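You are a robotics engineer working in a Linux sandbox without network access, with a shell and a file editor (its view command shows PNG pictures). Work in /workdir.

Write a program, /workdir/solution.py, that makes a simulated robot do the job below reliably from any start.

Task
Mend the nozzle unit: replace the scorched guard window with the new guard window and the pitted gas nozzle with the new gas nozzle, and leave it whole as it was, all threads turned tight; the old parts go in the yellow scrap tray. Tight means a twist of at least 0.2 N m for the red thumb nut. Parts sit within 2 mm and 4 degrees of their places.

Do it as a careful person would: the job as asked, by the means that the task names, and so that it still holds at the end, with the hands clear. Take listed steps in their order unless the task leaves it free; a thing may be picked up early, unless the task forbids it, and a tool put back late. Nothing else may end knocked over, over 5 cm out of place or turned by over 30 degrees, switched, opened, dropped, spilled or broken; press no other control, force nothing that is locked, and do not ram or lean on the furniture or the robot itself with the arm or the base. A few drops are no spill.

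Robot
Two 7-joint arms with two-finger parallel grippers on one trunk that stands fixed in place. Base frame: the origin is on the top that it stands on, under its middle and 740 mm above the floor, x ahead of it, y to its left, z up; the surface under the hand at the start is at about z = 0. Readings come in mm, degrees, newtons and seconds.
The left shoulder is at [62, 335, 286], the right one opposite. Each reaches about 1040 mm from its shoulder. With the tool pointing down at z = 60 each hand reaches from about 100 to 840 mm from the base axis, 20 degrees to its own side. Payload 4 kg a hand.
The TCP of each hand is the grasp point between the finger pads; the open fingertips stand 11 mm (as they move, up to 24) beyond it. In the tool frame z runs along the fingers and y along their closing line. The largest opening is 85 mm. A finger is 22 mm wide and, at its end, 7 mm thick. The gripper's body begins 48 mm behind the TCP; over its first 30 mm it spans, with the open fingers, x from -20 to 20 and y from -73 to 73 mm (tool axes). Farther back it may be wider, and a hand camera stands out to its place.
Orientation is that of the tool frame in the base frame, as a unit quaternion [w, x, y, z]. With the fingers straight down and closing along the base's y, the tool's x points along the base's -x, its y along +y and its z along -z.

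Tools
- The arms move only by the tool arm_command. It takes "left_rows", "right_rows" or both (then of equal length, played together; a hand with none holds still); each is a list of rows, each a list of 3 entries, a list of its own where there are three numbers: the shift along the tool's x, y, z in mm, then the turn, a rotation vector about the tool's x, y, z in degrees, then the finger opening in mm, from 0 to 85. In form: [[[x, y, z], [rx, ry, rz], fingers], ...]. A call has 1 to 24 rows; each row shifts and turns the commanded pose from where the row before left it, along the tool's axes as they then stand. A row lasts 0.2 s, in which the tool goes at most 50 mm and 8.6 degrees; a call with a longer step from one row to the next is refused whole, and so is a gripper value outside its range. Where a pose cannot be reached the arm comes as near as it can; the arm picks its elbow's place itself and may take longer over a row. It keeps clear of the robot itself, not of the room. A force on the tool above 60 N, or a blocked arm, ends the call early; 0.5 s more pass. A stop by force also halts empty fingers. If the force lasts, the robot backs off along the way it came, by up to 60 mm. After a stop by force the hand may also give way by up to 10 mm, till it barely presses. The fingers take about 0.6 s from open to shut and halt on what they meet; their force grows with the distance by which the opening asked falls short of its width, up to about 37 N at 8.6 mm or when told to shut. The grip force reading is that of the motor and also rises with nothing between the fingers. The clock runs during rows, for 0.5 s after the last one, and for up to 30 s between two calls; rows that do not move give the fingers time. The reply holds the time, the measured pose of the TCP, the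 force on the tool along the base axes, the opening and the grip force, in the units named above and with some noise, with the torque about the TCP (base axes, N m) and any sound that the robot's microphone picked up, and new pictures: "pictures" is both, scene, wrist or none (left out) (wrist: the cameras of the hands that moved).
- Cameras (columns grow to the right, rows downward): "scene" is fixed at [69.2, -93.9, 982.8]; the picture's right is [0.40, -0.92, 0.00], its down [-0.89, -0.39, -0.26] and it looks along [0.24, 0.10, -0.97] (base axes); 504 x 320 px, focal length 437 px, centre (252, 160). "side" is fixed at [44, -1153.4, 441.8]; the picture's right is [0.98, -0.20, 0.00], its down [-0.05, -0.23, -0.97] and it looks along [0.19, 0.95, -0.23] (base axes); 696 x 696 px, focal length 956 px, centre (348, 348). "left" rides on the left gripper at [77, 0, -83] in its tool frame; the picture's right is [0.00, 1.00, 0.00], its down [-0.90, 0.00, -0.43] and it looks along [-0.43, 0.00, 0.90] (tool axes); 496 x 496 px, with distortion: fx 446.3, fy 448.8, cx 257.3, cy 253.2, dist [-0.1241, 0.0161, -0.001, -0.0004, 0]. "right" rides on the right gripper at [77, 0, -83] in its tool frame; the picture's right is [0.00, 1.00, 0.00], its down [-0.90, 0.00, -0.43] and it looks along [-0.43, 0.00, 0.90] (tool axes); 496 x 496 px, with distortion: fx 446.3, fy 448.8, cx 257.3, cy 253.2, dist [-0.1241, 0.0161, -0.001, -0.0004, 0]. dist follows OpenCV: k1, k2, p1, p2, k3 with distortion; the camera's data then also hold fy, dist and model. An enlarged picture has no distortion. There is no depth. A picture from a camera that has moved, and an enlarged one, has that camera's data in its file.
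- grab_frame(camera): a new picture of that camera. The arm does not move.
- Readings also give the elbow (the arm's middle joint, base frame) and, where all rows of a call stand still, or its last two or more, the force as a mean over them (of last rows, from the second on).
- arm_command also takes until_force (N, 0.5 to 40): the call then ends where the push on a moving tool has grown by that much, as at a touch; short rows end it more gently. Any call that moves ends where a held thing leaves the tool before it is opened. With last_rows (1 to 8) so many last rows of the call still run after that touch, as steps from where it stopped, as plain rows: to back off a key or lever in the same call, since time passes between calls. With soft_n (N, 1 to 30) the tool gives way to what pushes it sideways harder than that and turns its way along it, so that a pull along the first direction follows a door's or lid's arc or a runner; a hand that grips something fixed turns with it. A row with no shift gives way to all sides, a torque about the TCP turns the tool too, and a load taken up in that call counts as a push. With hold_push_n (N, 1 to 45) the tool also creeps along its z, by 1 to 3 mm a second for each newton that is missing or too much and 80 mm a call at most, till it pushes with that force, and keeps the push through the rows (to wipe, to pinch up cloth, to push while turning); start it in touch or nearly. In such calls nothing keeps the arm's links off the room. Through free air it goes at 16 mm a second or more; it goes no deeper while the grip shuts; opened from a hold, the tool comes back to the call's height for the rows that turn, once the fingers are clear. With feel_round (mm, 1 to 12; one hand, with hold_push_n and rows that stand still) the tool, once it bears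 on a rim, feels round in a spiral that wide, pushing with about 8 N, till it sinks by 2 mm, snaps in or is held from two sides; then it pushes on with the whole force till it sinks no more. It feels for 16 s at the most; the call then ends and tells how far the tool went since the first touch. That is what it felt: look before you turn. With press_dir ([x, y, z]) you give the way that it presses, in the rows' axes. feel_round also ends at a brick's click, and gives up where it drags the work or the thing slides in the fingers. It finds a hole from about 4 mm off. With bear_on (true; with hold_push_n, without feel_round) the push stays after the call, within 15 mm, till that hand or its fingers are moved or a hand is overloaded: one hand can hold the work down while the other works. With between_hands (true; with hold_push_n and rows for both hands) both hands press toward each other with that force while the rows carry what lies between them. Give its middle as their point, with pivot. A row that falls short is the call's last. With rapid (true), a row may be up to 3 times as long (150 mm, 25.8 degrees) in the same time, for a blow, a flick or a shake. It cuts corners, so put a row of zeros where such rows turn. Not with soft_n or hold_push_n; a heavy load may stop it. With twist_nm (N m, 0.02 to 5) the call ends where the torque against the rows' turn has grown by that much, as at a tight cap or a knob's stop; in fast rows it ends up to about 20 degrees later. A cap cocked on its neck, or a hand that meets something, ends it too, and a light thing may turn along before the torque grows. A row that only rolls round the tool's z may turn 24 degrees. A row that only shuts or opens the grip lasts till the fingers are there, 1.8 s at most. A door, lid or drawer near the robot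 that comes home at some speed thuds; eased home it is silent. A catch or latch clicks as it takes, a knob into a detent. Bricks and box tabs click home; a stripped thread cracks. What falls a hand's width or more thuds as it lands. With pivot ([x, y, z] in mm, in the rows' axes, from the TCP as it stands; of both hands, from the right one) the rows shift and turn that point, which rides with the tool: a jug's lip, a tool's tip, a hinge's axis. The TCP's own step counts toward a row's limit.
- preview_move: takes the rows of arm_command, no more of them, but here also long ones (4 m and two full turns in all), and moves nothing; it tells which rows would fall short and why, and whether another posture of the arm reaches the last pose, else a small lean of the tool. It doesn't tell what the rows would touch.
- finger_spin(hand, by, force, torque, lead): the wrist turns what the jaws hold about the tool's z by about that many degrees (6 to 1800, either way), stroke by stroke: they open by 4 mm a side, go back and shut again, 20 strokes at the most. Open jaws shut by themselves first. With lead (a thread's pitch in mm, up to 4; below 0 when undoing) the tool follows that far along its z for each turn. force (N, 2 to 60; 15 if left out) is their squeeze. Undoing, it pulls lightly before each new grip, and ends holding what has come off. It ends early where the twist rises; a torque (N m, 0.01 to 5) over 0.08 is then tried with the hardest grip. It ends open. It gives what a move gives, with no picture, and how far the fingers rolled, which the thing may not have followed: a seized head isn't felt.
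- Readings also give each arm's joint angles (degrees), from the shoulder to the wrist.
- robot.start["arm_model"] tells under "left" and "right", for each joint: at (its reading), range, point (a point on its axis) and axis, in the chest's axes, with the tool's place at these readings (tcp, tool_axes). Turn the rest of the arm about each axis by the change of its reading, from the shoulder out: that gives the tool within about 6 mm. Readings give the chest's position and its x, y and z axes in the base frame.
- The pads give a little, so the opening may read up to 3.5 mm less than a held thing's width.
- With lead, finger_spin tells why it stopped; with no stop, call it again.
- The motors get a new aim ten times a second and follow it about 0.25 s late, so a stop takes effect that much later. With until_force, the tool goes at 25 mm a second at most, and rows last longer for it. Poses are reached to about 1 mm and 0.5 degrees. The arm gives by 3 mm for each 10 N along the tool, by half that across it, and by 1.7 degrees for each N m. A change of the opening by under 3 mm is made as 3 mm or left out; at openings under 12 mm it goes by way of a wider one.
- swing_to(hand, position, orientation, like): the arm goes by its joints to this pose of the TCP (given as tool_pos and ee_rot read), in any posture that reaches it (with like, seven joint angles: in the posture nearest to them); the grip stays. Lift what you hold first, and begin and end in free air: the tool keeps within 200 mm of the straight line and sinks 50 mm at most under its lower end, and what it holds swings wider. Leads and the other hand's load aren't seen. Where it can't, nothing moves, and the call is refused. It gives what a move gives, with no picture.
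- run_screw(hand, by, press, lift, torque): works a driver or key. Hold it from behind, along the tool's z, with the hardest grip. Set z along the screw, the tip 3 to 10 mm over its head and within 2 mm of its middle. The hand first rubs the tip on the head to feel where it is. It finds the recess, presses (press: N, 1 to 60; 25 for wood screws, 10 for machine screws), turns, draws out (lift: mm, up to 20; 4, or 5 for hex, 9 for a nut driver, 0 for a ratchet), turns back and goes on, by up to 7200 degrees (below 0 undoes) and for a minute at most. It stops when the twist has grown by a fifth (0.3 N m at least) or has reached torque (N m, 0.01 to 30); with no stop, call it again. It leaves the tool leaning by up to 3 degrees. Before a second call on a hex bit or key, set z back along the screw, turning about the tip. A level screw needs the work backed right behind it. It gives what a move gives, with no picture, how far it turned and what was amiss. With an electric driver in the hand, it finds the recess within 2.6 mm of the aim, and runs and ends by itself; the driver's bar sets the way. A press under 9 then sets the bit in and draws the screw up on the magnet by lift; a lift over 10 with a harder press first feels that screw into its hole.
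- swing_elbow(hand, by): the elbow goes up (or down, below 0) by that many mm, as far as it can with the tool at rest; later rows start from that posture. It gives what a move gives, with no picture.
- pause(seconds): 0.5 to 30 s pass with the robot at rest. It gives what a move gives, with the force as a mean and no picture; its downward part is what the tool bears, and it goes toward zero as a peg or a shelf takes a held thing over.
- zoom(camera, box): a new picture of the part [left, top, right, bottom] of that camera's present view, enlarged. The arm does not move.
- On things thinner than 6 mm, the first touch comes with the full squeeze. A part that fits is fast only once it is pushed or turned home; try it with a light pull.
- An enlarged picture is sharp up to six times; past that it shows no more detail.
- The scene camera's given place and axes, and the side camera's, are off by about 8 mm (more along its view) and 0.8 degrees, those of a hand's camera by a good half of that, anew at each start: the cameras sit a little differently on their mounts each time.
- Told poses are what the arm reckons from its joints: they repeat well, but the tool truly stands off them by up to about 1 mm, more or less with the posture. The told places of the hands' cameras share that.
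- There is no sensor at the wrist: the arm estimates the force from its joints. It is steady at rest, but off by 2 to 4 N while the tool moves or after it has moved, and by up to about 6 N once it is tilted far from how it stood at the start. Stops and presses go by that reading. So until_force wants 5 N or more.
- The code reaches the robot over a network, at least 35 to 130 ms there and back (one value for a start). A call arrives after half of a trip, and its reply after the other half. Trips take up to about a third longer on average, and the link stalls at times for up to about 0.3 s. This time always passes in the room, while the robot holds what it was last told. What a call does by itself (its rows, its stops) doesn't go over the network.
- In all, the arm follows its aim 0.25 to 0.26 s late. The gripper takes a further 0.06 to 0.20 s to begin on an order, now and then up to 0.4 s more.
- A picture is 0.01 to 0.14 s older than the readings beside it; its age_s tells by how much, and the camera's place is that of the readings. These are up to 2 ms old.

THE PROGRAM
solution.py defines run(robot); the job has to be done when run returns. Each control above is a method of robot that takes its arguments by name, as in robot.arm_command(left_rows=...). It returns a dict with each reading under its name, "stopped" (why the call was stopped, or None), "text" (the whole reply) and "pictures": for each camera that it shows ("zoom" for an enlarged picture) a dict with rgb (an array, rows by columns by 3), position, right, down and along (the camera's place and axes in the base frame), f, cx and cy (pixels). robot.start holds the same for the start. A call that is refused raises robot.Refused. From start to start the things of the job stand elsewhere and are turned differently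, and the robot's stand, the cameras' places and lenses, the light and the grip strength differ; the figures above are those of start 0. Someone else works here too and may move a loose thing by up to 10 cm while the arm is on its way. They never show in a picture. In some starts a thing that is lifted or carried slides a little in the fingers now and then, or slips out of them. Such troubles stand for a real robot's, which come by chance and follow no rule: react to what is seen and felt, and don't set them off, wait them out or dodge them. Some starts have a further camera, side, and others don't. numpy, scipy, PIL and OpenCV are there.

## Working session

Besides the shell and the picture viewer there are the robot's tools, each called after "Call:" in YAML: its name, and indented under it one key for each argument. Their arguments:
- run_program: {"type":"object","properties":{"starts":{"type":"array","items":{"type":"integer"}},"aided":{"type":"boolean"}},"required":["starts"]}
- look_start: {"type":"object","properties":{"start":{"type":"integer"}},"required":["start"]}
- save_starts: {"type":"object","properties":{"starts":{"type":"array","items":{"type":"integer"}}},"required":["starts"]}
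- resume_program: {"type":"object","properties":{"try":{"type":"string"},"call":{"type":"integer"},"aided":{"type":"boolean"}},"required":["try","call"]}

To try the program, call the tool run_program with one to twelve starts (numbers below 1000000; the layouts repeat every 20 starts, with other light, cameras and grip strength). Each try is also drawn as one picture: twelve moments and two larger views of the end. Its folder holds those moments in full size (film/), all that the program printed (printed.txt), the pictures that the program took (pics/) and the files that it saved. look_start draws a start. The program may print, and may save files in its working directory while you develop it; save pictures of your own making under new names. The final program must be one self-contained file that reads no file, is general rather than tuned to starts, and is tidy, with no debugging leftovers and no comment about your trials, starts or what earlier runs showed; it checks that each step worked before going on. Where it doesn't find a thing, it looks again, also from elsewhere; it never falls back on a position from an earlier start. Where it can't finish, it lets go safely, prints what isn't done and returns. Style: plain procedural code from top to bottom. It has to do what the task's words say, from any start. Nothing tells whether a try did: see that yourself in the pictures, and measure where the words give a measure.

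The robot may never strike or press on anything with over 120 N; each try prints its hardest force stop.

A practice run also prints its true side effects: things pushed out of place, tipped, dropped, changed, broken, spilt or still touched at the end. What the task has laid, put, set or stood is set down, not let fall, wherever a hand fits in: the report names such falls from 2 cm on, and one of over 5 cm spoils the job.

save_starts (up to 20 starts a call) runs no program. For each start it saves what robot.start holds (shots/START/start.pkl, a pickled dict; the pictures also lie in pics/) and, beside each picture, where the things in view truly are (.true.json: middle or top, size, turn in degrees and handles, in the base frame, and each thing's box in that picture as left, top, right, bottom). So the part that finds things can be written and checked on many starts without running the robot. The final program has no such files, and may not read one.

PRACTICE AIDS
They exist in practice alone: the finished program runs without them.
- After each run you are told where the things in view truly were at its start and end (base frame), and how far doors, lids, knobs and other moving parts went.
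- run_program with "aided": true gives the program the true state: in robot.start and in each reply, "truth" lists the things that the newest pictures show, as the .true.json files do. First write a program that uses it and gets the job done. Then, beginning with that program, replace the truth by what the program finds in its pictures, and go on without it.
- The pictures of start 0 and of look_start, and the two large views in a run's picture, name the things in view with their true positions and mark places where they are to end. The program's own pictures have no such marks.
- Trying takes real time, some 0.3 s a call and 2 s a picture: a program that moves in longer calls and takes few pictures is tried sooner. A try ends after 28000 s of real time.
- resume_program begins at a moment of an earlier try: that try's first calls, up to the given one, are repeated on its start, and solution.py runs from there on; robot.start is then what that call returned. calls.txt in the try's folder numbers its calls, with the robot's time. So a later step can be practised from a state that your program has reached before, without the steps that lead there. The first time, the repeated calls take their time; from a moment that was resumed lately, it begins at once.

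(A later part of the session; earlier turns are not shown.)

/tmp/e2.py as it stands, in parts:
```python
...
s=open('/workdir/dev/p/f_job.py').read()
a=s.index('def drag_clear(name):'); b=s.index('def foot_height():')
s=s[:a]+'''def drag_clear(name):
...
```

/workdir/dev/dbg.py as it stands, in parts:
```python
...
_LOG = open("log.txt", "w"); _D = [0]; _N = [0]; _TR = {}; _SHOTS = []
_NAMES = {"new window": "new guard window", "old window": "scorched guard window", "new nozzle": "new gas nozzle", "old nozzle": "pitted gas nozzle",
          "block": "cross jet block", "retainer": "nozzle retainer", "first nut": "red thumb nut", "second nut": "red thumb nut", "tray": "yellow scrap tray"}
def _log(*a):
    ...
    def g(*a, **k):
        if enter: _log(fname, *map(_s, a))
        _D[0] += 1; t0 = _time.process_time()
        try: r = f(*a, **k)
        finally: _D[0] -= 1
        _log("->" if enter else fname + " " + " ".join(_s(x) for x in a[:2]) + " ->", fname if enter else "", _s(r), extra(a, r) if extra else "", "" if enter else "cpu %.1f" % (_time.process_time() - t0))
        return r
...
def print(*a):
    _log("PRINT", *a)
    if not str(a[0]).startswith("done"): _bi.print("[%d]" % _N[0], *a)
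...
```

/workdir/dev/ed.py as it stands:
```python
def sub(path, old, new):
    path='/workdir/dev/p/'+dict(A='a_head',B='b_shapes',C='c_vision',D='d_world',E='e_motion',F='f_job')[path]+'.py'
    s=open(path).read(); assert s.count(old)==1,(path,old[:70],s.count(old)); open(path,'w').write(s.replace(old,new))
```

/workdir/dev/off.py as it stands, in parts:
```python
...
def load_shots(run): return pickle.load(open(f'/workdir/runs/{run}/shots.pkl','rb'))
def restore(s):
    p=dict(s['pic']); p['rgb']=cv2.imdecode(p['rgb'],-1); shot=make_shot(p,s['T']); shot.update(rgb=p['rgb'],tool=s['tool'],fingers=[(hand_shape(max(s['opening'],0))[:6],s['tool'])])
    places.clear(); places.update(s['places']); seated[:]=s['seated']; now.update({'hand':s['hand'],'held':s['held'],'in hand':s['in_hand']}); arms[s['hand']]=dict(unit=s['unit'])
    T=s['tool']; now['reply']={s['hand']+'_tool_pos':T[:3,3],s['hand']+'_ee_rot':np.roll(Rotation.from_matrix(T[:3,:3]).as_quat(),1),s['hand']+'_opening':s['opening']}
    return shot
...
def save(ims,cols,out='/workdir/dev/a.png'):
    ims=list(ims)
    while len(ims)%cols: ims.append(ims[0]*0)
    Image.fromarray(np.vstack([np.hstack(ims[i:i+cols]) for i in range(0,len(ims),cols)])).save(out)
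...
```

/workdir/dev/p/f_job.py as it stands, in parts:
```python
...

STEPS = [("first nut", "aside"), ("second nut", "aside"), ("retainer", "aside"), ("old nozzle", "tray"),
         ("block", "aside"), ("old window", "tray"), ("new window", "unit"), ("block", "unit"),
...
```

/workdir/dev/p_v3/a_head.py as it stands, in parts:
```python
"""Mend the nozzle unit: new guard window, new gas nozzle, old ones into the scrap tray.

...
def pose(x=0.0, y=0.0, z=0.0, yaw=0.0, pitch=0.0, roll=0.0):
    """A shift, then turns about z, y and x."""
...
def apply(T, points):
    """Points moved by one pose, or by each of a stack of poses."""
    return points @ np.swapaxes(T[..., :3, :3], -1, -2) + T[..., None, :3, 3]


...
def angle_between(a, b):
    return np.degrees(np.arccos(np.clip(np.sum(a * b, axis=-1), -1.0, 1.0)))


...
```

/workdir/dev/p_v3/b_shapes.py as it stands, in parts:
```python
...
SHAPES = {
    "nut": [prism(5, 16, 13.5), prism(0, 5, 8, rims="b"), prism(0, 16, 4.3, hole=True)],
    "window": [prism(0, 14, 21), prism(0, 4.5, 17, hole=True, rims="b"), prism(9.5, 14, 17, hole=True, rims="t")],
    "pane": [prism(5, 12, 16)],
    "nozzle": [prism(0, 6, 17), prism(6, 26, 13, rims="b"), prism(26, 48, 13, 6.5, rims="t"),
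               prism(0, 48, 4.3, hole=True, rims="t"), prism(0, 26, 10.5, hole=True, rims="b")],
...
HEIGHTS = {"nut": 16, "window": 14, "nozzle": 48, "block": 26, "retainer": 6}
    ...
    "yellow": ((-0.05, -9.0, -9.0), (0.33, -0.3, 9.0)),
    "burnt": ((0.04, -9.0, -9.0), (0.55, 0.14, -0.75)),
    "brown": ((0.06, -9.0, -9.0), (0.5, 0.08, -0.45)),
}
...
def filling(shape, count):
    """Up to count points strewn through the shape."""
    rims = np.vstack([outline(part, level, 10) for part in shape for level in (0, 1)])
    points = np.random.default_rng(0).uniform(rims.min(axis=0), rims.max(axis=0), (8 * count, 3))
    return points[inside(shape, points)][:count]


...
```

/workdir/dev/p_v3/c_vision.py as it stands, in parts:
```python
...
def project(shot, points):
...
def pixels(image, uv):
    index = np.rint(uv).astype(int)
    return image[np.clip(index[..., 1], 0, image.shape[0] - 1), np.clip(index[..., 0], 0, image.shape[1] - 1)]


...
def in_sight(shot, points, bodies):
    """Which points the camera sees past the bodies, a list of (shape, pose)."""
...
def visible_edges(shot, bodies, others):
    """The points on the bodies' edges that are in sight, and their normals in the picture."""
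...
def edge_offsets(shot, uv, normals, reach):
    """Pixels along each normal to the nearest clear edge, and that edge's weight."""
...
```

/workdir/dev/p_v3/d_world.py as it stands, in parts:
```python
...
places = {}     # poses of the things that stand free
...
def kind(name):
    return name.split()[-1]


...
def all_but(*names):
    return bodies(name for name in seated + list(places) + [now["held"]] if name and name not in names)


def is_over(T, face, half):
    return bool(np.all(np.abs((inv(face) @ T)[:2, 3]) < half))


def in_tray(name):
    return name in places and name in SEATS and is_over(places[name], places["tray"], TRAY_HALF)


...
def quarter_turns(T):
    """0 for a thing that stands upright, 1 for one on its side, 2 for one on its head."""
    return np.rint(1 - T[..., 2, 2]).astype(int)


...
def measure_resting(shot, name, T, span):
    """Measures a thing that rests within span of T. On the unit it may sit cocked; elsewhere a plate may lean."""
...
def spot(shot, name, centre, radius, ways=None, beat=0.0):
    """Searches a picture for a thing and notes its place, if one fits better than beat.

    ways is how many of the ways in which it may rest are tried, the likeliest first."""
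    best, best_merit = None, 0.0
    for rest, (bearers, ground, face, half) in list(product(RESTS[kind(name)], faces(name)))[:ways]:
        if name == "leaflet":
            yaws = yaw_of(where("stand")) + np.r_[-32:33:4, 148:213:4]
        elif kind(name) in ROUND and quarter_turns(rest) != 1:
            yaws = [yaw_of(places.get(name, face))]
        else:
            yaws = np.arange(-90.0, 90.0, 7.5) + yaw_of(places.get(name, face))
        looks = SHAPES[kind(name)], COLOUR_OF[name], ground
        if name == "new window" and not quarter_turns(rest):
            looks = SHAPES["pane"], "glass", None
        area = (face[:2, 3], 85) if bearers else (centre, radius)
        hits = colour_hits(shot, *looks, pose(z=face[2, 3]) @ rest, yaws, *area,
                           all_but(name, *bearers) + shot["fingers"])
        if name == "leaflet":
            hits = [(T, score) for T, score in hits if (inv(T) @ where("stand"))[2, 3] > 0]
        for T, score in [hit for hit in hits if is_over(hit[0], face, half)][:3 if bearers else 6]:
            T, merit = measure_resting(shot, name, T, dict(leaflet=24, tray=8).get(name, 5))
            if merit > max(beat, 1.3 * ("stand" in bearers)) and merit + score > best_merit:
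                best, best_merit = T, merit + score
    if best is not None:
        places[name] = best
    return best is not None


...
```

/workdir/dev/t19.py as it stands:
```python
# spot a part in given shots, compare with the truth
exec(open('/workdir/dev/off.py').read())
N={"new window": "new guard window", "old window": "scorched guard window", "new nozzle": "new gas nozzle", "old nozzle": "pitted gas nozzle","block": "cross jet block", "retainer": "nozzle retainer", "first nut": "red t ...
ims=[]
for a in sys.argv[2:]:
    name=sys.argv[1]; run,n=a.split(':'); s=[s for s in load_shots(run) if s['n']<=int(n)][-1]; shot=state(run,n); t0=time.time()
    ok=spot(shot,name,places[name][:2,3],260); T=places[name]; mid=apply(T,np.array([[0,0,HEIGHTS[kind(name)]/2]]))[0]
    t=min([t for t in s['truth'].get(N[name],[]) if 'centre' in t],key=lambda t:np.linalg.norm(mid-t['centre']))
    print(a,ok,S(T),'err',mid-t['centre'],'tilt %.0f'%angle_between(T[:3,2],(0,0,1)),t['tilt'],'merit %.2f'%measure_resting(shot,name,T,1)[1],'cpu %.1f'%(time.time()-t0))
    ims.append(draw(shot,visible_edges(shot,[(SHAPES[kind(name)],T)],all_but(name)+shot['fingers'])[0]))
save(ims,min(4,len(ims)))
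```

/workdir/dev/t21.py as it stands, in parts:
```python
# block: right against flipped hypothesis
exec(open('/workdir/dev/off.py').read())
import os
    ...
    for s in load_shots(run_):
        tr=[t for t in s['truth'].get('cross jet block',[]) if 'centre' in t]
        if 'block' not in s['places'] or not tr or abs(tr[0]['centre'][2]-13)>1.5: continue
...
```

```bash
cd /workdir; cat > dev/t22.py <<'E'
# merits of hand-camera spots, true against false, from logs
import re,glob,sys,collections,numpy as np
D=collections.defaultdict(list)
for d in sorted(sum([glob.glob(f'/workdir/runs/{r}_start*') for r in sys.argv[1:]],[])):
    L=open(d+'/log.txt').read().split('\n'); scene=False; ms={}
    for l in L:
        if '* grab_frame' in l: scene=True
        elif re.search(r'\* [LR] ',l): scene=False
        m=re.search(r'measure shot (.*) ->\s+\((<[^>]*>),([\d.]+)\)',l)
        if m: ms[m[2]]=float(m[3])
        m=re.search(r'spot shot (.*) ->\s+True (<\S+ \S+ \S+\|(\S+) (\S+) ([^>]+)>)ERR \[(.*)\] yaw \S+ tilt (\S+)',l)
        if m and m[2] in ms:
            e=np.linalg.norm(np.array(m[6].split(),float)); tilt=np.degrees(np.arccos(np.cos(np.radians(float(m[4])))*np.cos(np.radians(float(m[5])))))
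            D[('scene' if scene else 'hand',m[1].replace('first ','').replace('second ',''),'usual' if tilt<45 else 'other','ok' if e<9 else 'BAD')].append((ms[m[2]],d.split('/')[-1].replace('_start','/')+':'+l.split()[0]))
for k in sorted(D):
    v=sorted(D[k]); print(k,len(v),[x[0] for x in v[:6]],[x[0] for x in v[-3:]], [x[1] for x in v[-3:]] if k[3]=='BAD' else v[0][1])
E
python3 dev/t22.py 014 015 016 017
```

```text
('hand', 'block', 'other', 'ok') 5 [1.55, 1.56, 1.56, 1.57, 1.58] [1.56, 1.57, 1.58] 017/7:483
('hand', 'block', 'usual', 'BAD') 1 [1.27] [1.27] ['017/14:239']
('hand', 'block', 'usual', 'ok') 47 [1.22, 1.37, 1.39, 1.43, 1.43, 1.43] [1.59, 1.59, 1.59] 017/7:459
('hand', 'new nozzle', 'other', 'ok') 3 [1.18, 1.22, 1.37] [1.18, 1.22, 1.37] 017/11:895
('hand', 'new nozzle', 'usual', 'ok') 243 [1.17, 1.18, 1.18, 1.18, 1.32, 1.33] [1.6, 1.6, 1.6] 016/9:30
('hand', 'new window', 'other', 'BAD') 17 [1.06, 1.09, 1.12, 1.12, 1.15, 1.18] [1.4, 1.45, 1.47] ['017/16:423', '014/0:369', '017/0:241']
('hand', 'new window', 'usual', 'ok') 271 [1.11, 1.27, 1.34, 1.35, 1.35, 1.36] [1.6, 1.6, 1.6] 014/16:380
('hand', 'nut', 'other', 'BAD') 2 [1.11, 1.26] [1.11, 1.26] ['015/2:286', '015/7:93']
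('hand', 'nut', 'other', 'ok') 70 [1.11, 1.17, 1.17, 1.18, 1.18, 1.23] [1.56, 1.56, 1.57] 015/9:365
('hand', 'nut', 'usual', 'ok') 397 [1.1, 1.18, 1.18, 1.19, 1.19, 1.25] [1.6, 1.6, 1.6] 015/9:351
('hand', 'old nozzle', 'other', 'BAD') 2 [1.05, 1.2] [1.05, 1.2] ['017/9:432', '017/9:320']
('hand', 'old nozzle', 'other', 'ok') 11 [1.18, 1.19, 1.19, 1.23, 1.23, 1.25] [1.52, 1.53, 1.56] 017/9:261
('hand', 'old nozzle', 'usual', 'BAD') 1 [1.18] [1.18] ['017/16:441']
('hand', 'old nozzle', 'usual', 'ok') 39 [1.36, 1.38, 1.39, 1.43, 1.44, 1.45] [1.55, 1.56, 1.58] 017/4:468
('hand', 'old window', 'other', 'BAD') 17 [1.11, 1.21, 1.26, 1.28, 1.29, 1.3] [1.38, 1.4, 1.41] ['017/0:416', '017/0:407', '017/11:548']
('hand', 'old window', 'other', 'ok') 4 [1.07, 1.4, 1.5, 1.51] [1.4, 1.5, 1.51] 017/0:468
('hand', 'old window', 'usual', 'ok') 23 [1.11, 1.38, 1.49, 1.53, 1.55, 1.58] [1.6, 1.6, 1.6] 017/14:362
('hand', 'retainer', 'usual', 'ok') 104 [1.05, 1.3, 1.31, 1.34, 1.35, 1.4] [1.58, 1.59, 1.6] 016/12:522
('hand', 'tray', 'usual', 'BAD') 4 [1.07, 1.07, 1.52, 1.52] [1.07, 1.52, 1.52] ['017/16:32', '014/13:31', '015/13:31']
('hand', 'tray', 'usual', 'ok') 270 [1.25, 1.25, 1.27, 1.28, 1.28, 1.28] [1.6, 1.6, 1.6] 016/9:508
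('scene', 'new window', 'other', 'BAD') 1 [1.47] [1.47] ['017/9:365']
('scene', 'nut', 'usual', 'ok') 4 [1.45, 1.52, 1.58, 1.6] [1.52, 1.58, 1.6] 014/13:182
```

```bash
cd /workdir; for a in 017_start16:423 014_start0:369 017_start0:241 017_start0:416 017_start11:548; do r=${a%:*}; n=${a#*:}; echo "== $a"; awk -v a=$n '$1==a' runs/$r/log.txt | grep -E "window" | grep -v None | cut -c1-150 | sed 's/ \+/ /g' | tail -7; done; python3 - <<'E'
import re,glob
for d in sorted(sum([glob.glob(f'/workdir/runs/{r}_start*') for r in ('014','015','016','017')],[])):
    o=[]
    for l in open(d+'/log.txt'):
        m=re.search(r'spot shot (.*window) ->\s+True (<\S+ \S+ \S+\|(\S+) (\S+) ([^>]+)>)ERR \[(.*)\] yaw \S+ tilt (\S+)',l)
        if m and abs(float(m[5]))>45 and max(abs(float(x)) for x in m[6].split())>8: o.append(l.split()[0]+m[1][0])
    if o: print(d[-12:],o)
E
```

```text
== 017_start16:423
423 836.8 measure shot new window -> (<263.6 -87.8 88.2|-89.6 0.0 -91.8>,1.32) ERR [31.6 56.2 15. ] yaw 0.0 tilt 180 raw 0.72 cpu 0.1
423 836.8 measure shot new window -> (<263.3 -80.6 88.5|-89.6 0.0 -92.6>,1.30) ERR [31.3 63.4 15.2] yaw 0.0 tilt 180 raw 0.70 cpu 0.1
423 836.8 measure shot new window -> (<264.5 -101.7 87.3|-95.4 -0.0 -91.1>,1.40) ERR [32.4 41.6 14.1] yaw 0.0 tilt 180 raw 0.80 cpu 0.1
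423 836.8 measure shot new window -> (<265.1 -80.1 123.3|-90.5 -0.0 -88.5>,1.27) ERR [33.1 63.8 50.5] yaw 0.0 tilt 180 raw 0.67 cpu 0.1
423 836.8 measure shot new window -> (<265.2 -70.4 123.8|-90.5 0.0 -88.4>,1.19) ERR [33.2 73.5 51. ] yaw 0.0 tilt 180 raw 0.59 cpu 0.1
423 836.8 measure shot new window -> (<265.3 -55.7 122.2|-90.3 0.0 -88.6>,1.44) ERR [33.3 88.3 49.4] yaw 0.0 tilt 180 raw 0.84 cpu 0.1
423 836.8 spot shot new window -> True <264.5 -101.7 87.3|-95.4 -0.0 -91.1>ERR [32.4 41.6 14.1] yaw 0.0 tilt 180 cpu 7.0
== 014_start0:369
369 672.4 measure shot new window -> (<311.6 46.6 119.0|-90.3 -0.0 -87.4>,1.21) ERR [-59.4 -1.4 112.3] yaw 0.0 tilt 0 raw 0.61 cpu 0.1
369 672.4 measure shot new window -> (<312.2 28.7 119.6|-89.9 -0.0 -89.9>,1.39) ERR [-58.8 -19.3 112.6] yaw 0.0 tilt 0 raw 0.79 cpu 0.1
369 672.4 measure shot new window -> (<312.1 27.6 118.4|-90.0 -0.0 -90.1>,1.20) ERR [-58.9 -20.4 111.4] yaw 0.0 tilt 0 raw 0.60 cpu 0.1
369 672.4 measure shot new window -> (<311.5 44.4 124.0|-90.1 0.1 -86.8>,1.20) ERR [-59.6 -3.6 117.4] yaw 0.0 tilt 0 raw 0.60 cpu 0.2
369 672.4 measure shot new window -> (<312.2 31.5 123.5|-90.0 -0.0 -90.0>,1.23) ERR [-58.8 -16.5 116.5] yaw 0.0 tilt 0 raw 0.63 cpu 0.1
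369 672.4 measure shot new window -> (<311.9 24.6 123.8|-90.6 0.0 -90.7>,1.20) ERR [-59.1 -23.5 116.7] yaw 0.0 tilt 0 raw 0.60 cpu 0.1
369 672.4 spot shot new window -> True <315.6 -17.8 27.0|-91.4 0.0 -90.0>ERR [-55.4 -66. 20. ] yaw 0.0 tilt 0 cpu 6.0
== 017_start0:241
241 449.5 measure shot new window -> (<248.9 -170.8 25.0|51.7 -0.0 90.0>,1.42) ERR [-177.6 -159.2 18. ] yaw 0.0 tilt 0 raw 0.82 cpu 0.0
241 449.5 measure shot new window -> (<235.7 -187.6 25.0|51.8 0.0 90.0>,1.39) ERR [-190.8 -176. 18. ] yaw 0.0 tilt 0 raw 0.79 cpu 0.0
241 449.5 measure shot new window -> (<286.7 -88.1 87.3|42.9 0.0 88.2>,0.99) ERR [-140.5 -77.3 80.5] yaw 0.0 tilt 0 raw 0.47 cpu 0.0
241 449.5 measure shot new window -> (<306.4 -90.0 86.7|-17.7 -0.0 89.5>,1.10) ERR [-127.7 -80.6 79.8] yaw 0.0 tilt 0 raw 0.50 cpu 0.1
241 449.5 measure shot new window -> (<252.4 -189.0 25.0|51.7 0.0 -90.0>,1.43) ERR [-185.1 -168.7 18. ] yaw 0.0 tilt 0 raw 0.83 cpu 0.0
241 449.5 measure shot new window -> (<247.0 -195.9 25.0|51.7 0.0 -90.0>,1.39) ERR [-190.5 -175.5 18. ] yaw 0.0 tilt 0 raw 0.79 cpu 0.0
241 449.5 spot shot new window -> True <244.3 -176.8 25.0|51.8 0.0 90.0>ERR [-182.2 -165.1 18. ] yaw 0.0 tilt 0 cpu 3.3
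== 017_start0:416
416 818.7 measure shot old window -> (<183.5 -156.4 25.0|121.4 -0.0 -90.0>,1.14) ERR [-13.4 -8. 0. ] yaw 0.0 tilt 90 raw 0.54 cpu 0.0
416 818.7 spot shot old window -> True <206.4 -133.4 25.0|163.6 -0.0 90.0>ERR [17.4 25.3 0. ] yaw 0.0 tilt 90 cpu 3.7
416 818.7 pick old window tray 9
416 818.7 plan_grips old window tray -> () cpu 0.2
416 818.7 plan_grips old window aside -> () cpu 0.6
416 818.7 drag_clear old window
416 818.7 find old window
== 017_start11:548
548 1001.5 back_in_seat shot old window -> False cpu 0.0
548 1001.5 measure shot old window -> (<271.1 -220.5 25.0|162.6 -0.0 90.0>,1.20) ERR [67.2 78.2 14. ] yaw 0.0 tilt 0 raw 0.60 cpu 0.0
548 1001.5 measure shot old window -> (<258.3 -217.7 25.0|161.8 -0.0 90.0>,1.27) ERR [54.4 81. 14. ] yaw 0.0 tilt 0 raw 0.67 cpu 0.0
548 1001.5 measure shot old window -> (<247.1 -313.7 25.0|-112.2 -0.0 -90.0>,1.41) ERR [ 47.5 -24.3 14. ] yaw 0.0 tilt 0 raw 0.81 cpu 0.0
548 1001.5 measure shot old window -> (<263.5 -272.6 25.0|-111.9 -0.0 -90.0>,1.34) ERR [64. 16.8 14. ] yaw 0.0 tilt 0 raw 0.74 cpu 0.0
548 1001.5 measure shot old window -> (<267.6 -262.1 25.0|-111.6 -0.0 -90.0>,1.36) ERR [68.1 27.3 14. ] yaw 0.0 tilt 0 raw 0.76 cpu 0.0
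548 1001.5 spot shot old window -> True <247.1 -313.7 25.0|-112.2 -0.0 -90.0>ERR [ 47.5 -24.3 14. ] yaw 0.0 tilt 0 cpu 3.9
s/014_start0 ['369n']
s/017_start0 ['241n', '273n', '326o', '365o', '395o', '398o', '401o', '407o', '410o', '413o', '416o', '419o', '422o', '425o']
/017_start11 ['433o', '492o', '548o']
/017_start14 ['358o']
/017_start16 ['423n']
s/017_start9 ['365n', '369n', '393o', '396n', '399n', '414n', '449n', '458n', '461n', '464n', '467n', '470n', '473n', '476n', '479n']
```

```bash
cd /workdir; cat > dev/t23.py <<'E'
# share of fitting edges: mean against weakest direction, for true and false spots
exec(open('/workdir/dev/off.py').read())
import re,collections,os,scipy.linalg as sl
def both(shot,name,T):
    pts,n=visible_edges(shot,[(SHAPES[kind(name)],T)],all_but(name)+shot['fingers'])
    if len(pts)<25: return None
    off,w=edge_offsets(shot,project(shot,pts),n,2.5); g=w*(np.abs(off)<1.5)
    return g.mean(), sl.eigh(n.T*g@n,n.T@n+1e-3*np.eye(2),eigvals_only=True)[0]
D=collections.defaultdict(list)
for d in sorted(sum([glob.glob(f'/workdir/runs/{r}_start*') for r in sys.argv[1:]],[])):
    run=os.path.basename(d); SH={s['n']:s for s in load_shots(run)}
    for l in open(d+'/log.txt'):
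        m=re.search(r'spot shot (.*) ->\s+True <([^>]+)>ERR \[(.*)\] yaw \S+ tilt (\S+)',l)
        if not m or int(l.split()[0]) not in SH: continue
        T=pose(*map(float,m[2].replace('|',' ').split())); e=np.linalg.norm(np.array(m[3].split(),float)); name=m[1]
        key=(name.replace('first ','').replace('second ',''),'usual' if T[2,2]>.7 else 'other','ok' if e<9 else 'BAD')
        if key[1]=='usual' and key[2]=='ok' and len(D[key])>60: continue
        shot=restore(SH[int(l.split()[0])]); r=both(shot,name,T)
        if r and r[0]>.3: D[key].append(r)
for k in sorted(D):
    v=np.array(D[k]); print(k,len(v),'mean',np.percentile(v[:,0],[0,10,50,90,100]),'min',np.percentile(v[:,1],[0,10,50,90,100]))
E
python3 dev/t23.py 014 015 016 017
```

```text
('block', 'other', 'ok') 5 mean [0.95 0.95 0.96 0.98 0.98] min [0.92 0.92 0.93 0.96 0.97]
('block', 'usual', 'BAD') 1 mean [0.67 0.67 0.67 0.67 0.67] min [0.61 0.61 0.61 0.61 0.61]
('block', 'usual', 'ok') 47 mean [0.61 0.83 0.92 0.99 0.99] min [0.56 0.75 0.9  0.98 0.99]
('new nozzle', 'other', 'ok') 3 mean [0.61 0.62 0.62 0.74 0.77] min [0.42 0.43 0.45 0.61 0.66]
('new nozzle', 'usual', 'ok') 61 mean [0.43 0.91 0.96 0.98 1.  ] min [0.37 0.87 0.94 0.97 1.  ]
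('new window', 'other', 'BAD') 17 mean [0.39 0.45 0.6  0.78 0.87] min [0.16 0.29 0.4  0.63 0.67]
('new window', 'usual', 'ok') 61 mean [0.35 0.94 0.98 1.   1.  ] min [0.23 0.89 0.97 1.   1.  ]
('nut', 'other', 'BAD') 2 mean [0.51 0.52 0.58 0.64 0.66] min [0.28 0.3  0.38 0.46 0.48]
('nut', 'other', 'ok') 70 mean [0.5  0.63 0.92 0.95 0.98] min [0.33 0.55 0.89 0.93 0.96]
('nut', 'usual', 'ok') 61 mean [0.83 0.9  0.94 0.98 1.  ] min [0.73 0.83 0.92 0.96 1.  ]
('old nozzle', 'other', 'BAD') 2 mean [0.43 0.45 0.52 0.59 0.61] min [0.33 0.35 0.43 0.52 0.54]
('old nozzle', 'other', 'ok') 11 mean [0.53 0.56 0.65 0.92 0.96] min [0.46 0.48 0.6  0.89 0.93]
('old nozzle', 'usual', 'BAD') 1 mean [0.58 0.58 0.58 0.58 0.58] min [0.56 0.56 0.56 0.56 0.56]
('old nozzle', 'usual', 'ok') 39 mean [0.78 0.83 0.91 0.94 0.98] min [0.71 0.79 0.88 0.92 0.96]
('old window', 'other', 'BAD') 17 mean [0.53 0.65 0.71 0.79 0.81] min [0.4  0.42 0.58 0.71 0.8 ]
('old window', 'other', 'ok') 4 mean [0.49 0.59 0.86 0.91 0.92] min [0.43 0.53 0.81 0.88 0.89]
('old window', 'usual', 'ok') 23 mean [0.51 0.91 1.   1.   1.  ] min [0.42 0.88 1.   1.   1.  ]
('retainer', 'usual', 'ok') 61 mean [0.45 0.83 0.94 0.98 1.  ] min [0.38 0.74 0.88 0.96 1.  ]
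('tray', 'usual', 'ok') 61 mean [0.45 0.74 0.79 0.88 0.9 ] min [0.34 0.71 0.76 0.81 0.83]
```

```bash
cd /workdir; python3 dev/t19.py "old window" 017_start11:548 017_start11:433 017_start14:358 017_start0:326 017_start0:416 017_start0:468 017_start9:393 017_start0:365
```

```text
017_start11:548 True <247.1 -313.7 25.0|-112.2 -0.0 -90.0> err [ 47.53 -24.31  14.  ] tilt 90 0 merit 1.41 cpu 4.4
017_start11:433 True <247.0 -316.9 25.0|-111.8 -0.0 -90.0> err [ 47.48 -27.48  14.  ] tilt 90 0 merit 1.29 cpu 5.3
017_start14:358 True <352.7 -142.0 0.0|-40.2 -0.0 -0.0> err [-0.28  0.   -8.  ] tilt 0 25 merit 1.15 cpu 2.7
017_start0:326 True <224.6 -178.6 25.0|-135.7 -0.0 -90.0> err [-20.56  -0.56   0.  ] tilt 90 90 merit 1.27 cpu 3.1
017_start0:416 True <206.4 -133.4 25.0|163.6 -0.0 90.0> err [17.35 25.3   0.  ] tilt 90 90 merit 1.35 cpu 2.8
017_start0:468 True <185.7 -151.3 25.0|105.4 -0.0 90.0> err [1.4  2.53 0.  ] tilt 90 90 merit 1.18 cpu 3.7
017_start9:393 True <233.5 -194.2 25.0|-170.7 -0.0 90.0> err [12.4  17.73 14.  ] tilt 90 0 merit 1.12 cpu 5.2
017_start0:365 True <171.5 -137.8 21.0|-118.0 -0.0 90.0> err [-25.65  17.44  -4.  ] tilt 90 90 merit 1.26 cpu 3.8
```

View /workdir/dev/a.png

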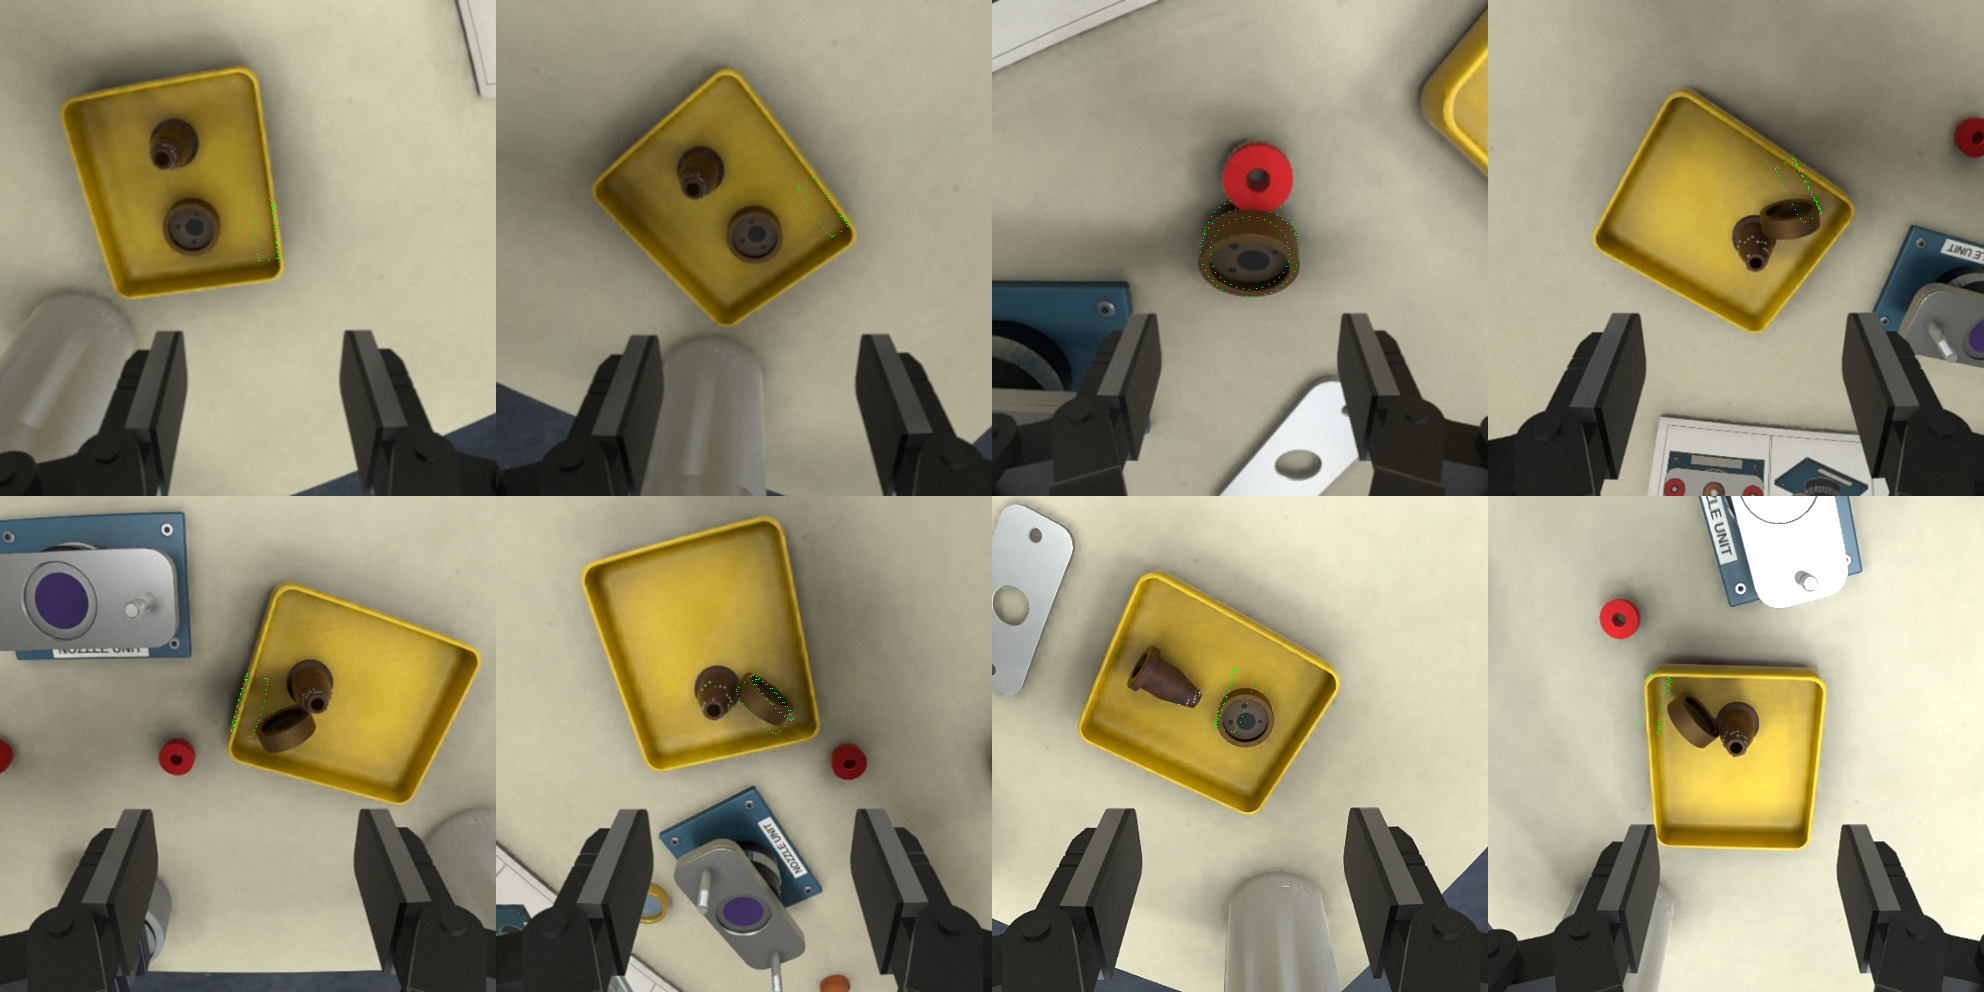

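```bash
cd /workdir; cat > dev/t24.py <<'E'
# tints of the old window / old nozzle / new window against the tray's own pixels
exec(open('/workdir/dev/off.py').read())
import os
import collections
D=collections.defaultdict(list); rng=np.random.default_rng(0)
for d in sorted(sum([glob.glob(f'/workdir/runs/{r}_start*') for r in sys.argv[1:]],[])):
    run=os.path.basename(d)
    for s in load_shots(run):
        P=s['places']
        if s['held'] or 'tray' not in P: continue
        near=[n for n in ('tray','new window','old window') if n in P and np.linalg.norm(P[n][:2,3]-s['tool'][:2,3])<90]
        if not near or rng.random()<.5: continue
        shot=restore(s)
        for n in near:
            T,m=measure_resting(shot,n,P[n],2)
            if m<1.35: continue
            pts=apply(T,filling(SHAPES[kind(n)],1500 if n=='tray' else 300)); pts=pts[in_sight(shot,pts,all_but(n)+shot['fingers'])]
            D[n+(' in tray' if in_tray(n) else '')].append(pixels(shot['tint'],project(shot,pts)))
im=np.full((500,1200,3),255,np.uint8)
for (k,v),c in zip(sorted(D.items()),[(0,0,255),(0,160,0),(255,0,0),(200,160,0),(0,0,0)]):
    n=len(v); v=np.vstack(v); print(k,n,c,np.percentile(v,[2,25,50,75,98],axis=0).T.tolist().__repr__() if 0 else np.percentile(v,[2,25,50,75,98],axis=0).T)
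    for t in v[rng.permutation(len(v))[:5000]]:
        cv2.circle(im,(int(200+400*t[0]),int(100-200*t[1])),0,c); cv2.circle(im,(int(1000+200*t[2]),int(100-200*t[1])),0,c)
for b in np.arange(-2,.5,.25): cv2.putText(im,'%.2f'%b,(560,int(100-200*b)),0,.4,(0,0,0)); cv2.putText(im,'%.2f'%b,(int(1000+200*b),490),0,.35,(0,0,0))
for b in np.arange(-.4,.9,.2): cv2.putText(im,'%.1f'%b,(int(200+400*b),490),0,.35,(0,0,0))
Image.fromarray(im).save('/workdir/dev/a.png')
E
python3 dev/t24.py 011 017
```

```text
new window 102 (0, 0, 255) [[-0.18 -0.14  0.06  0.14  0.19]
 [-0.7  -0.52 -0.27  0.22  0.27]
 [-1.13 -0.62 -0.32 -0.16  0.35]]
old window 15 (0, 160, 0) [[-0.05  0.14  0.19  0.21  0.29]
 [-0.43 -0.32 -0.24 -0.12  0.15]
 [-1.87 -1.33 -1.12 -0.95 -0.54]]
old window in tray 50 (255, 0, 0) [[-0.05  0.11  0.2   0.23  0.33]
 [-1.21 -0.42 -0.3  -0.05  0.14]
 [-1.91 -1.26 -0.99 -0.83 -0.63]]
tray 89 (200, 160, 0) [[ 0.11  0.14  0.15  0.17  0.26]
 [-1.92 -1.02 -0.81 -0.68 -0.44]
 [-1.26 -0.64 -0.43 -0.3  -0.1 ]]
```

View /workdir/dev/a.png

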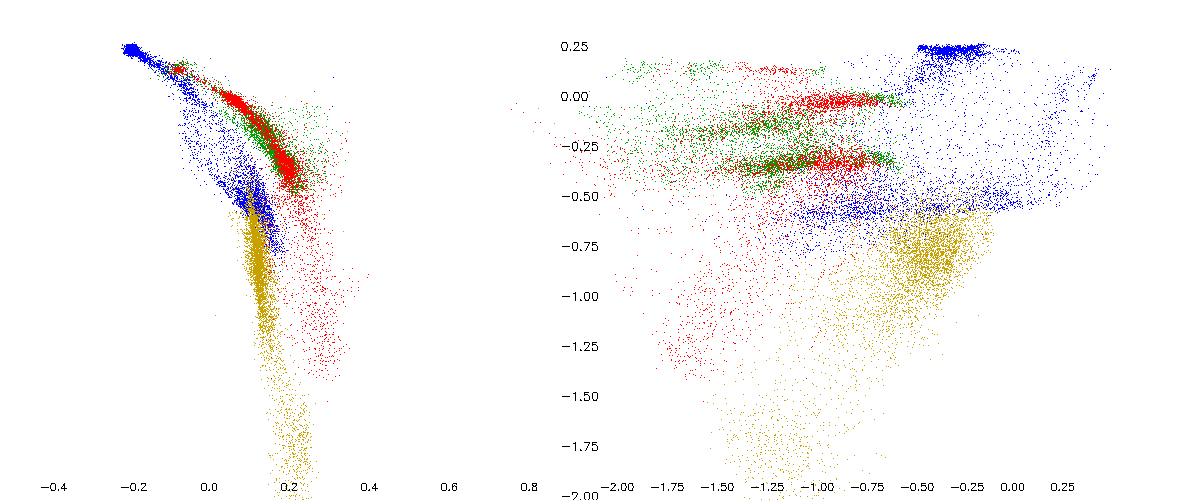

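```bash
cd /workdir; cat > dev/t25.py <<'E'
# re-runs logged hand-camera spots with the present code; compares with the truth
exec(open('/workdir/dev/off.py').read())
import re,collections,os
N={"new window": "new guard window", "old window": "scorched guard window", "new nozzle": "new gas nozzle", "old nozzle": "pitted gas nozzle","block": "cross jet block", "retainer": "nozzle retainer", "first nut": "red thumb nut", "second nut": "red thumb nut"}
CF='/workdir/dev/cases.pkl'
if not os.path.exists(CF):
    C=[]; cnt=collections.Counter()
    for d in sorted(sum([glob.glob(f'/workdir/runs/{r}_start*') for r in ('011','014','015','016','017')],[])):
        run=os.path.basename(d); SH={s['n']:s for s in load_shots(run)}; last=None
        for l in open(d+'/log.txt'):
            m=re.search(r'spot shot (.*) ->\s+(True|False) <([^>]+)>ERR \[(.*)\] yaw \S+ tilt (\S+)',l)
            if not m or int(l.split()[0]) not in SH or m[1] not in N: continue
            T=pose(*map(float,m[3].replace('|',' ').split())); e=np.linalg.norm(np.array(m[4].split(),float)); name=m[1]
            key=(name.replace('first ','').replace('second ',''),'usual' if T[2,2]>.99 else 'other','none' if m[2]=='False' else 'ok' if e<9 else 'BAD')
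            cnt[key,run]+=1
            if cnt[key,run]>(1 if key[1:]==('usual','ok') else 3) or (key[1:]==('usual','ok') and cnt[key]>=12) or cnt[key]>=24: continue
            cnt[key]+=1; C.append((key,run,name,SH[int(l.split()[0])]))
    pickle.dump(C,open(CF,'wb'))
R=collections.defaultdict(list)
for key,run,name,s in sorted(pickle.load(open(CF,'rb')),key=lambda c:c[:2]):
    if not any(a in key[0] for a in sys.argv[1:]): continue
    shot=restore(s); c=apply(shot['T'],np.array([[0,0,shot['T'][2,3]]]))[0]
    ok=spot(shot,name,c[:2],260); T=places[name]; mid=apply(T,np.array([[0,0,HEIGHTS[kind(name)]/2]]))[0]
    t=min([t for t in s['truth'].get(N[name],[]) if 'centre' in t],key=lambda t:np.linalg.norm(mid-t['centre']))
    tilt=angle_between(T[:3,2],(0,0,1)); dt=abs(tilt-t['tilt']) if kind(name) not in('window','retainer') else min(abs(tilt-t['tilt']),abs(180-tilt-t['tilt']))
    good=np.linalg.norm(mid-t['centre'])<9 and dt<30
    vis=in_sight(shot,apply(pose(*t['centre']),np.array([[0,0,9.],[8,0,8],[-8,0,8]])),all_but(name)+shot['fingers']).any()
    R[key].append('.' if ok and good else f"[{'BAD' if ok else 'miss' if vis else 'out'} {run.replace('_start','/')}:{s['n']} t{t['tilt']}]")
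for k,v in R.items(): print(k,''.join(v))
E
python3 - <<'E'
exec(open('/workdir/dev/ed.py').read())
sub('B','"burnt": ((0.04, -9.0, -9.0)','"burnt": ((0.04, -0.65, -9.0)')
sub('B','"brown": ((0.06, -9.0, -9.0)','"brown": ((0.06, -0.6, -9.0)')
sub('D','''    best, best_merit = None, 0.0
    for rest,''','''    best = None
    for rest,''')
sub('D','''        for T, score in [hit for hit in hits if is_over(hit[0], face, half)][:3 if bearers else 6]:
            T, merit = measure_resting(shot, name, T, dict(leaflet=24, tray=8).get(name, 5))
            if merit > max(beat, 1.3 * ("stand" in bearers)) and merit + score > best_merit:
                best, best_merit = T, merit + score
''','''        fits = [(*measure_resting(shot, name, T, dict(leaflet=24, tray=8).get(name, 5)), score)
                for T, score in [hit for hit in hits if is_over(hit[0], face, half)][:3 if bearers else 6]]
        T, merit, _ = max(fits, key=lambda fit: fit[1] + fit[2] * (fit[1] > 0), default=(None, 0, 0))
        on_edge = kind(name) == "window" and quarter_turns(rest)    # any long straight edge looks much like that
        if merit > max(beat + 0.15 * on_edge, 1.3 * ("stand" in bearers), 1.42 * on_edge):
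            best, beat = T, merit + 0.02 - 0.15 * on_edge
''')
E
python3 dev/t25.py zzz; (timeout 570 python3 dev/t25.py window > /tmp/o1 &  timeout 570 python3 dev/t25.py nozzle > /tmp/o2; wait); cat /tmp/o1 /tmp/o2
```

```text
Traceback (most recent call last):
  File "/workdir/dev/t25.py", line 23, in <module>
    ok=spot(shot,name,c[:2],260); T=places[name]; mid=apply(T,np.array([[0,0,HEIGHTS[kind(name)]/2]]))[0]
  File "<string>", line 475, in spot
  File "<string>", line 464, in faces
KeyError: 'tray'
Traceback (most recent call last):
  File "/workdir/dev/t25.py", line 23, in <module>
    ok=spot(shot,name,c[:2],260); T=places[name]; mid=apply(T,np.array([[0,0,HEIGHTS[kind(name)]/2]]))[0]
  File "<string>", line 475, in spot
  File "<string>", line 464, in faces
KeyError: 'tray'
```

```bash
cd /workdir; sed -i "s/    if not any(a in key\[0\] for a in sys.argv\[1:\]): continue/    if not any(a in key[0] for a in sys.argv[1:]) or 'tray' not in s['places']: continue/" dev/t25.py; (timeout 570 python3 dev/t25.py window > /tmp/o1 &  timeout 570 python3 dev/t25.py nozzle > /tmp/o2; wait); cat /tmp/o1 /tmp/o2
```

```text
('new window', 'other', 'BAD') ..[out 017/0:273 t0][BAD 017/16:423 t180][out 017/9:369 t180][out 017/9:396 t180][out 017/9:399 t180]
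('new window', 'other', 'none') [out 017/9:445 t180][out 017/9:454 t180]
('new window', 'usual', 'none') [miss 017/9:361 t180]
('new window', 'usual', 'ok') .
('old window', 'other', 'BAD') ..[BAD 017/0:326 t90].......
('old window', 'other', 'ok') .[miss 017/0:468 t90].
('old window', 'usual', 'none') ..[miss 017/14:368 t25].
('old window', 'usual', 'ok') ............
('new nozzle', 'other', 'ok') ...
('new nozzle', 'usual', 'none') [out 017/3:479 t0]
('old nozzle', 'other', 'BAD') ..
('old nozzle', 'other', 'none') [BAD 017/16:209 t102][BAD 017/9:198 t102]
('old nozzle', 'other', 'ok') ......
('old nozzle', 'usual', 'BAD') .
('old nozzle', 'usual', 'ok') ............
```

```bash
cd /workdir; python3 dev/t19.py "new window" 017_start16:423 017_start9:361; cp dev/a.png /tmp/1.png; python3 dev/t19.py "old nozzle" 017_start16:209 017_start9:198; cp dev/a.png /tmp/2.png; python3 dev/t19.py "old window" 017_start0:326 017_start0:468; python3 -c "
from PIL import Image; import numpy as np
Image.fromarray(np.vstack([np.array(Image.open(f)) for f in ('/tmp/1.png','/tmp/2.png','/workdir/dev/a.png')])).save('/workdir/dev/a.png')"
```

```text
017_start16:423 True <265.3 -55.7 122.2|-90.3 0.0 -88.6> err [33.3  88.27 49.37] tilt 89 180 merit 1.35 cpu 8.9
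017_start9:361 False <285.0 129.5 0.0|-140.1 0.0 0.0> err [194.96 -36.54   0.  ] tilt 0 180 merit 0.00 cpu 1.1
017_start16:209 False <256.8 -236.4 17.9|147.5 0.0 101.3> err [0.5  1.39 0.15] tilt 101 102 merit 0.00 cpu 78.7
017_start9:198 True <304.2 -51.5 17.9|-113.2 -0.0 -101.3> err [0.85 0.18 0.15] tilt 101 102 merit 1.54 cpu 2.2
017_start0:326 True <253.3 -180.6 4.0|-178.7 0.0 -0.0> err [  3.32   2.43 -14.  ] tilt 0 90 merit 1.11 cpu 1.2
017_start0:468 False <210.1 -136.0 25.0|157.5 -0.0 90.0> err [21.79 22.5   0.  ] tilt 90 90 merit 0.00 cpu 1.4
```

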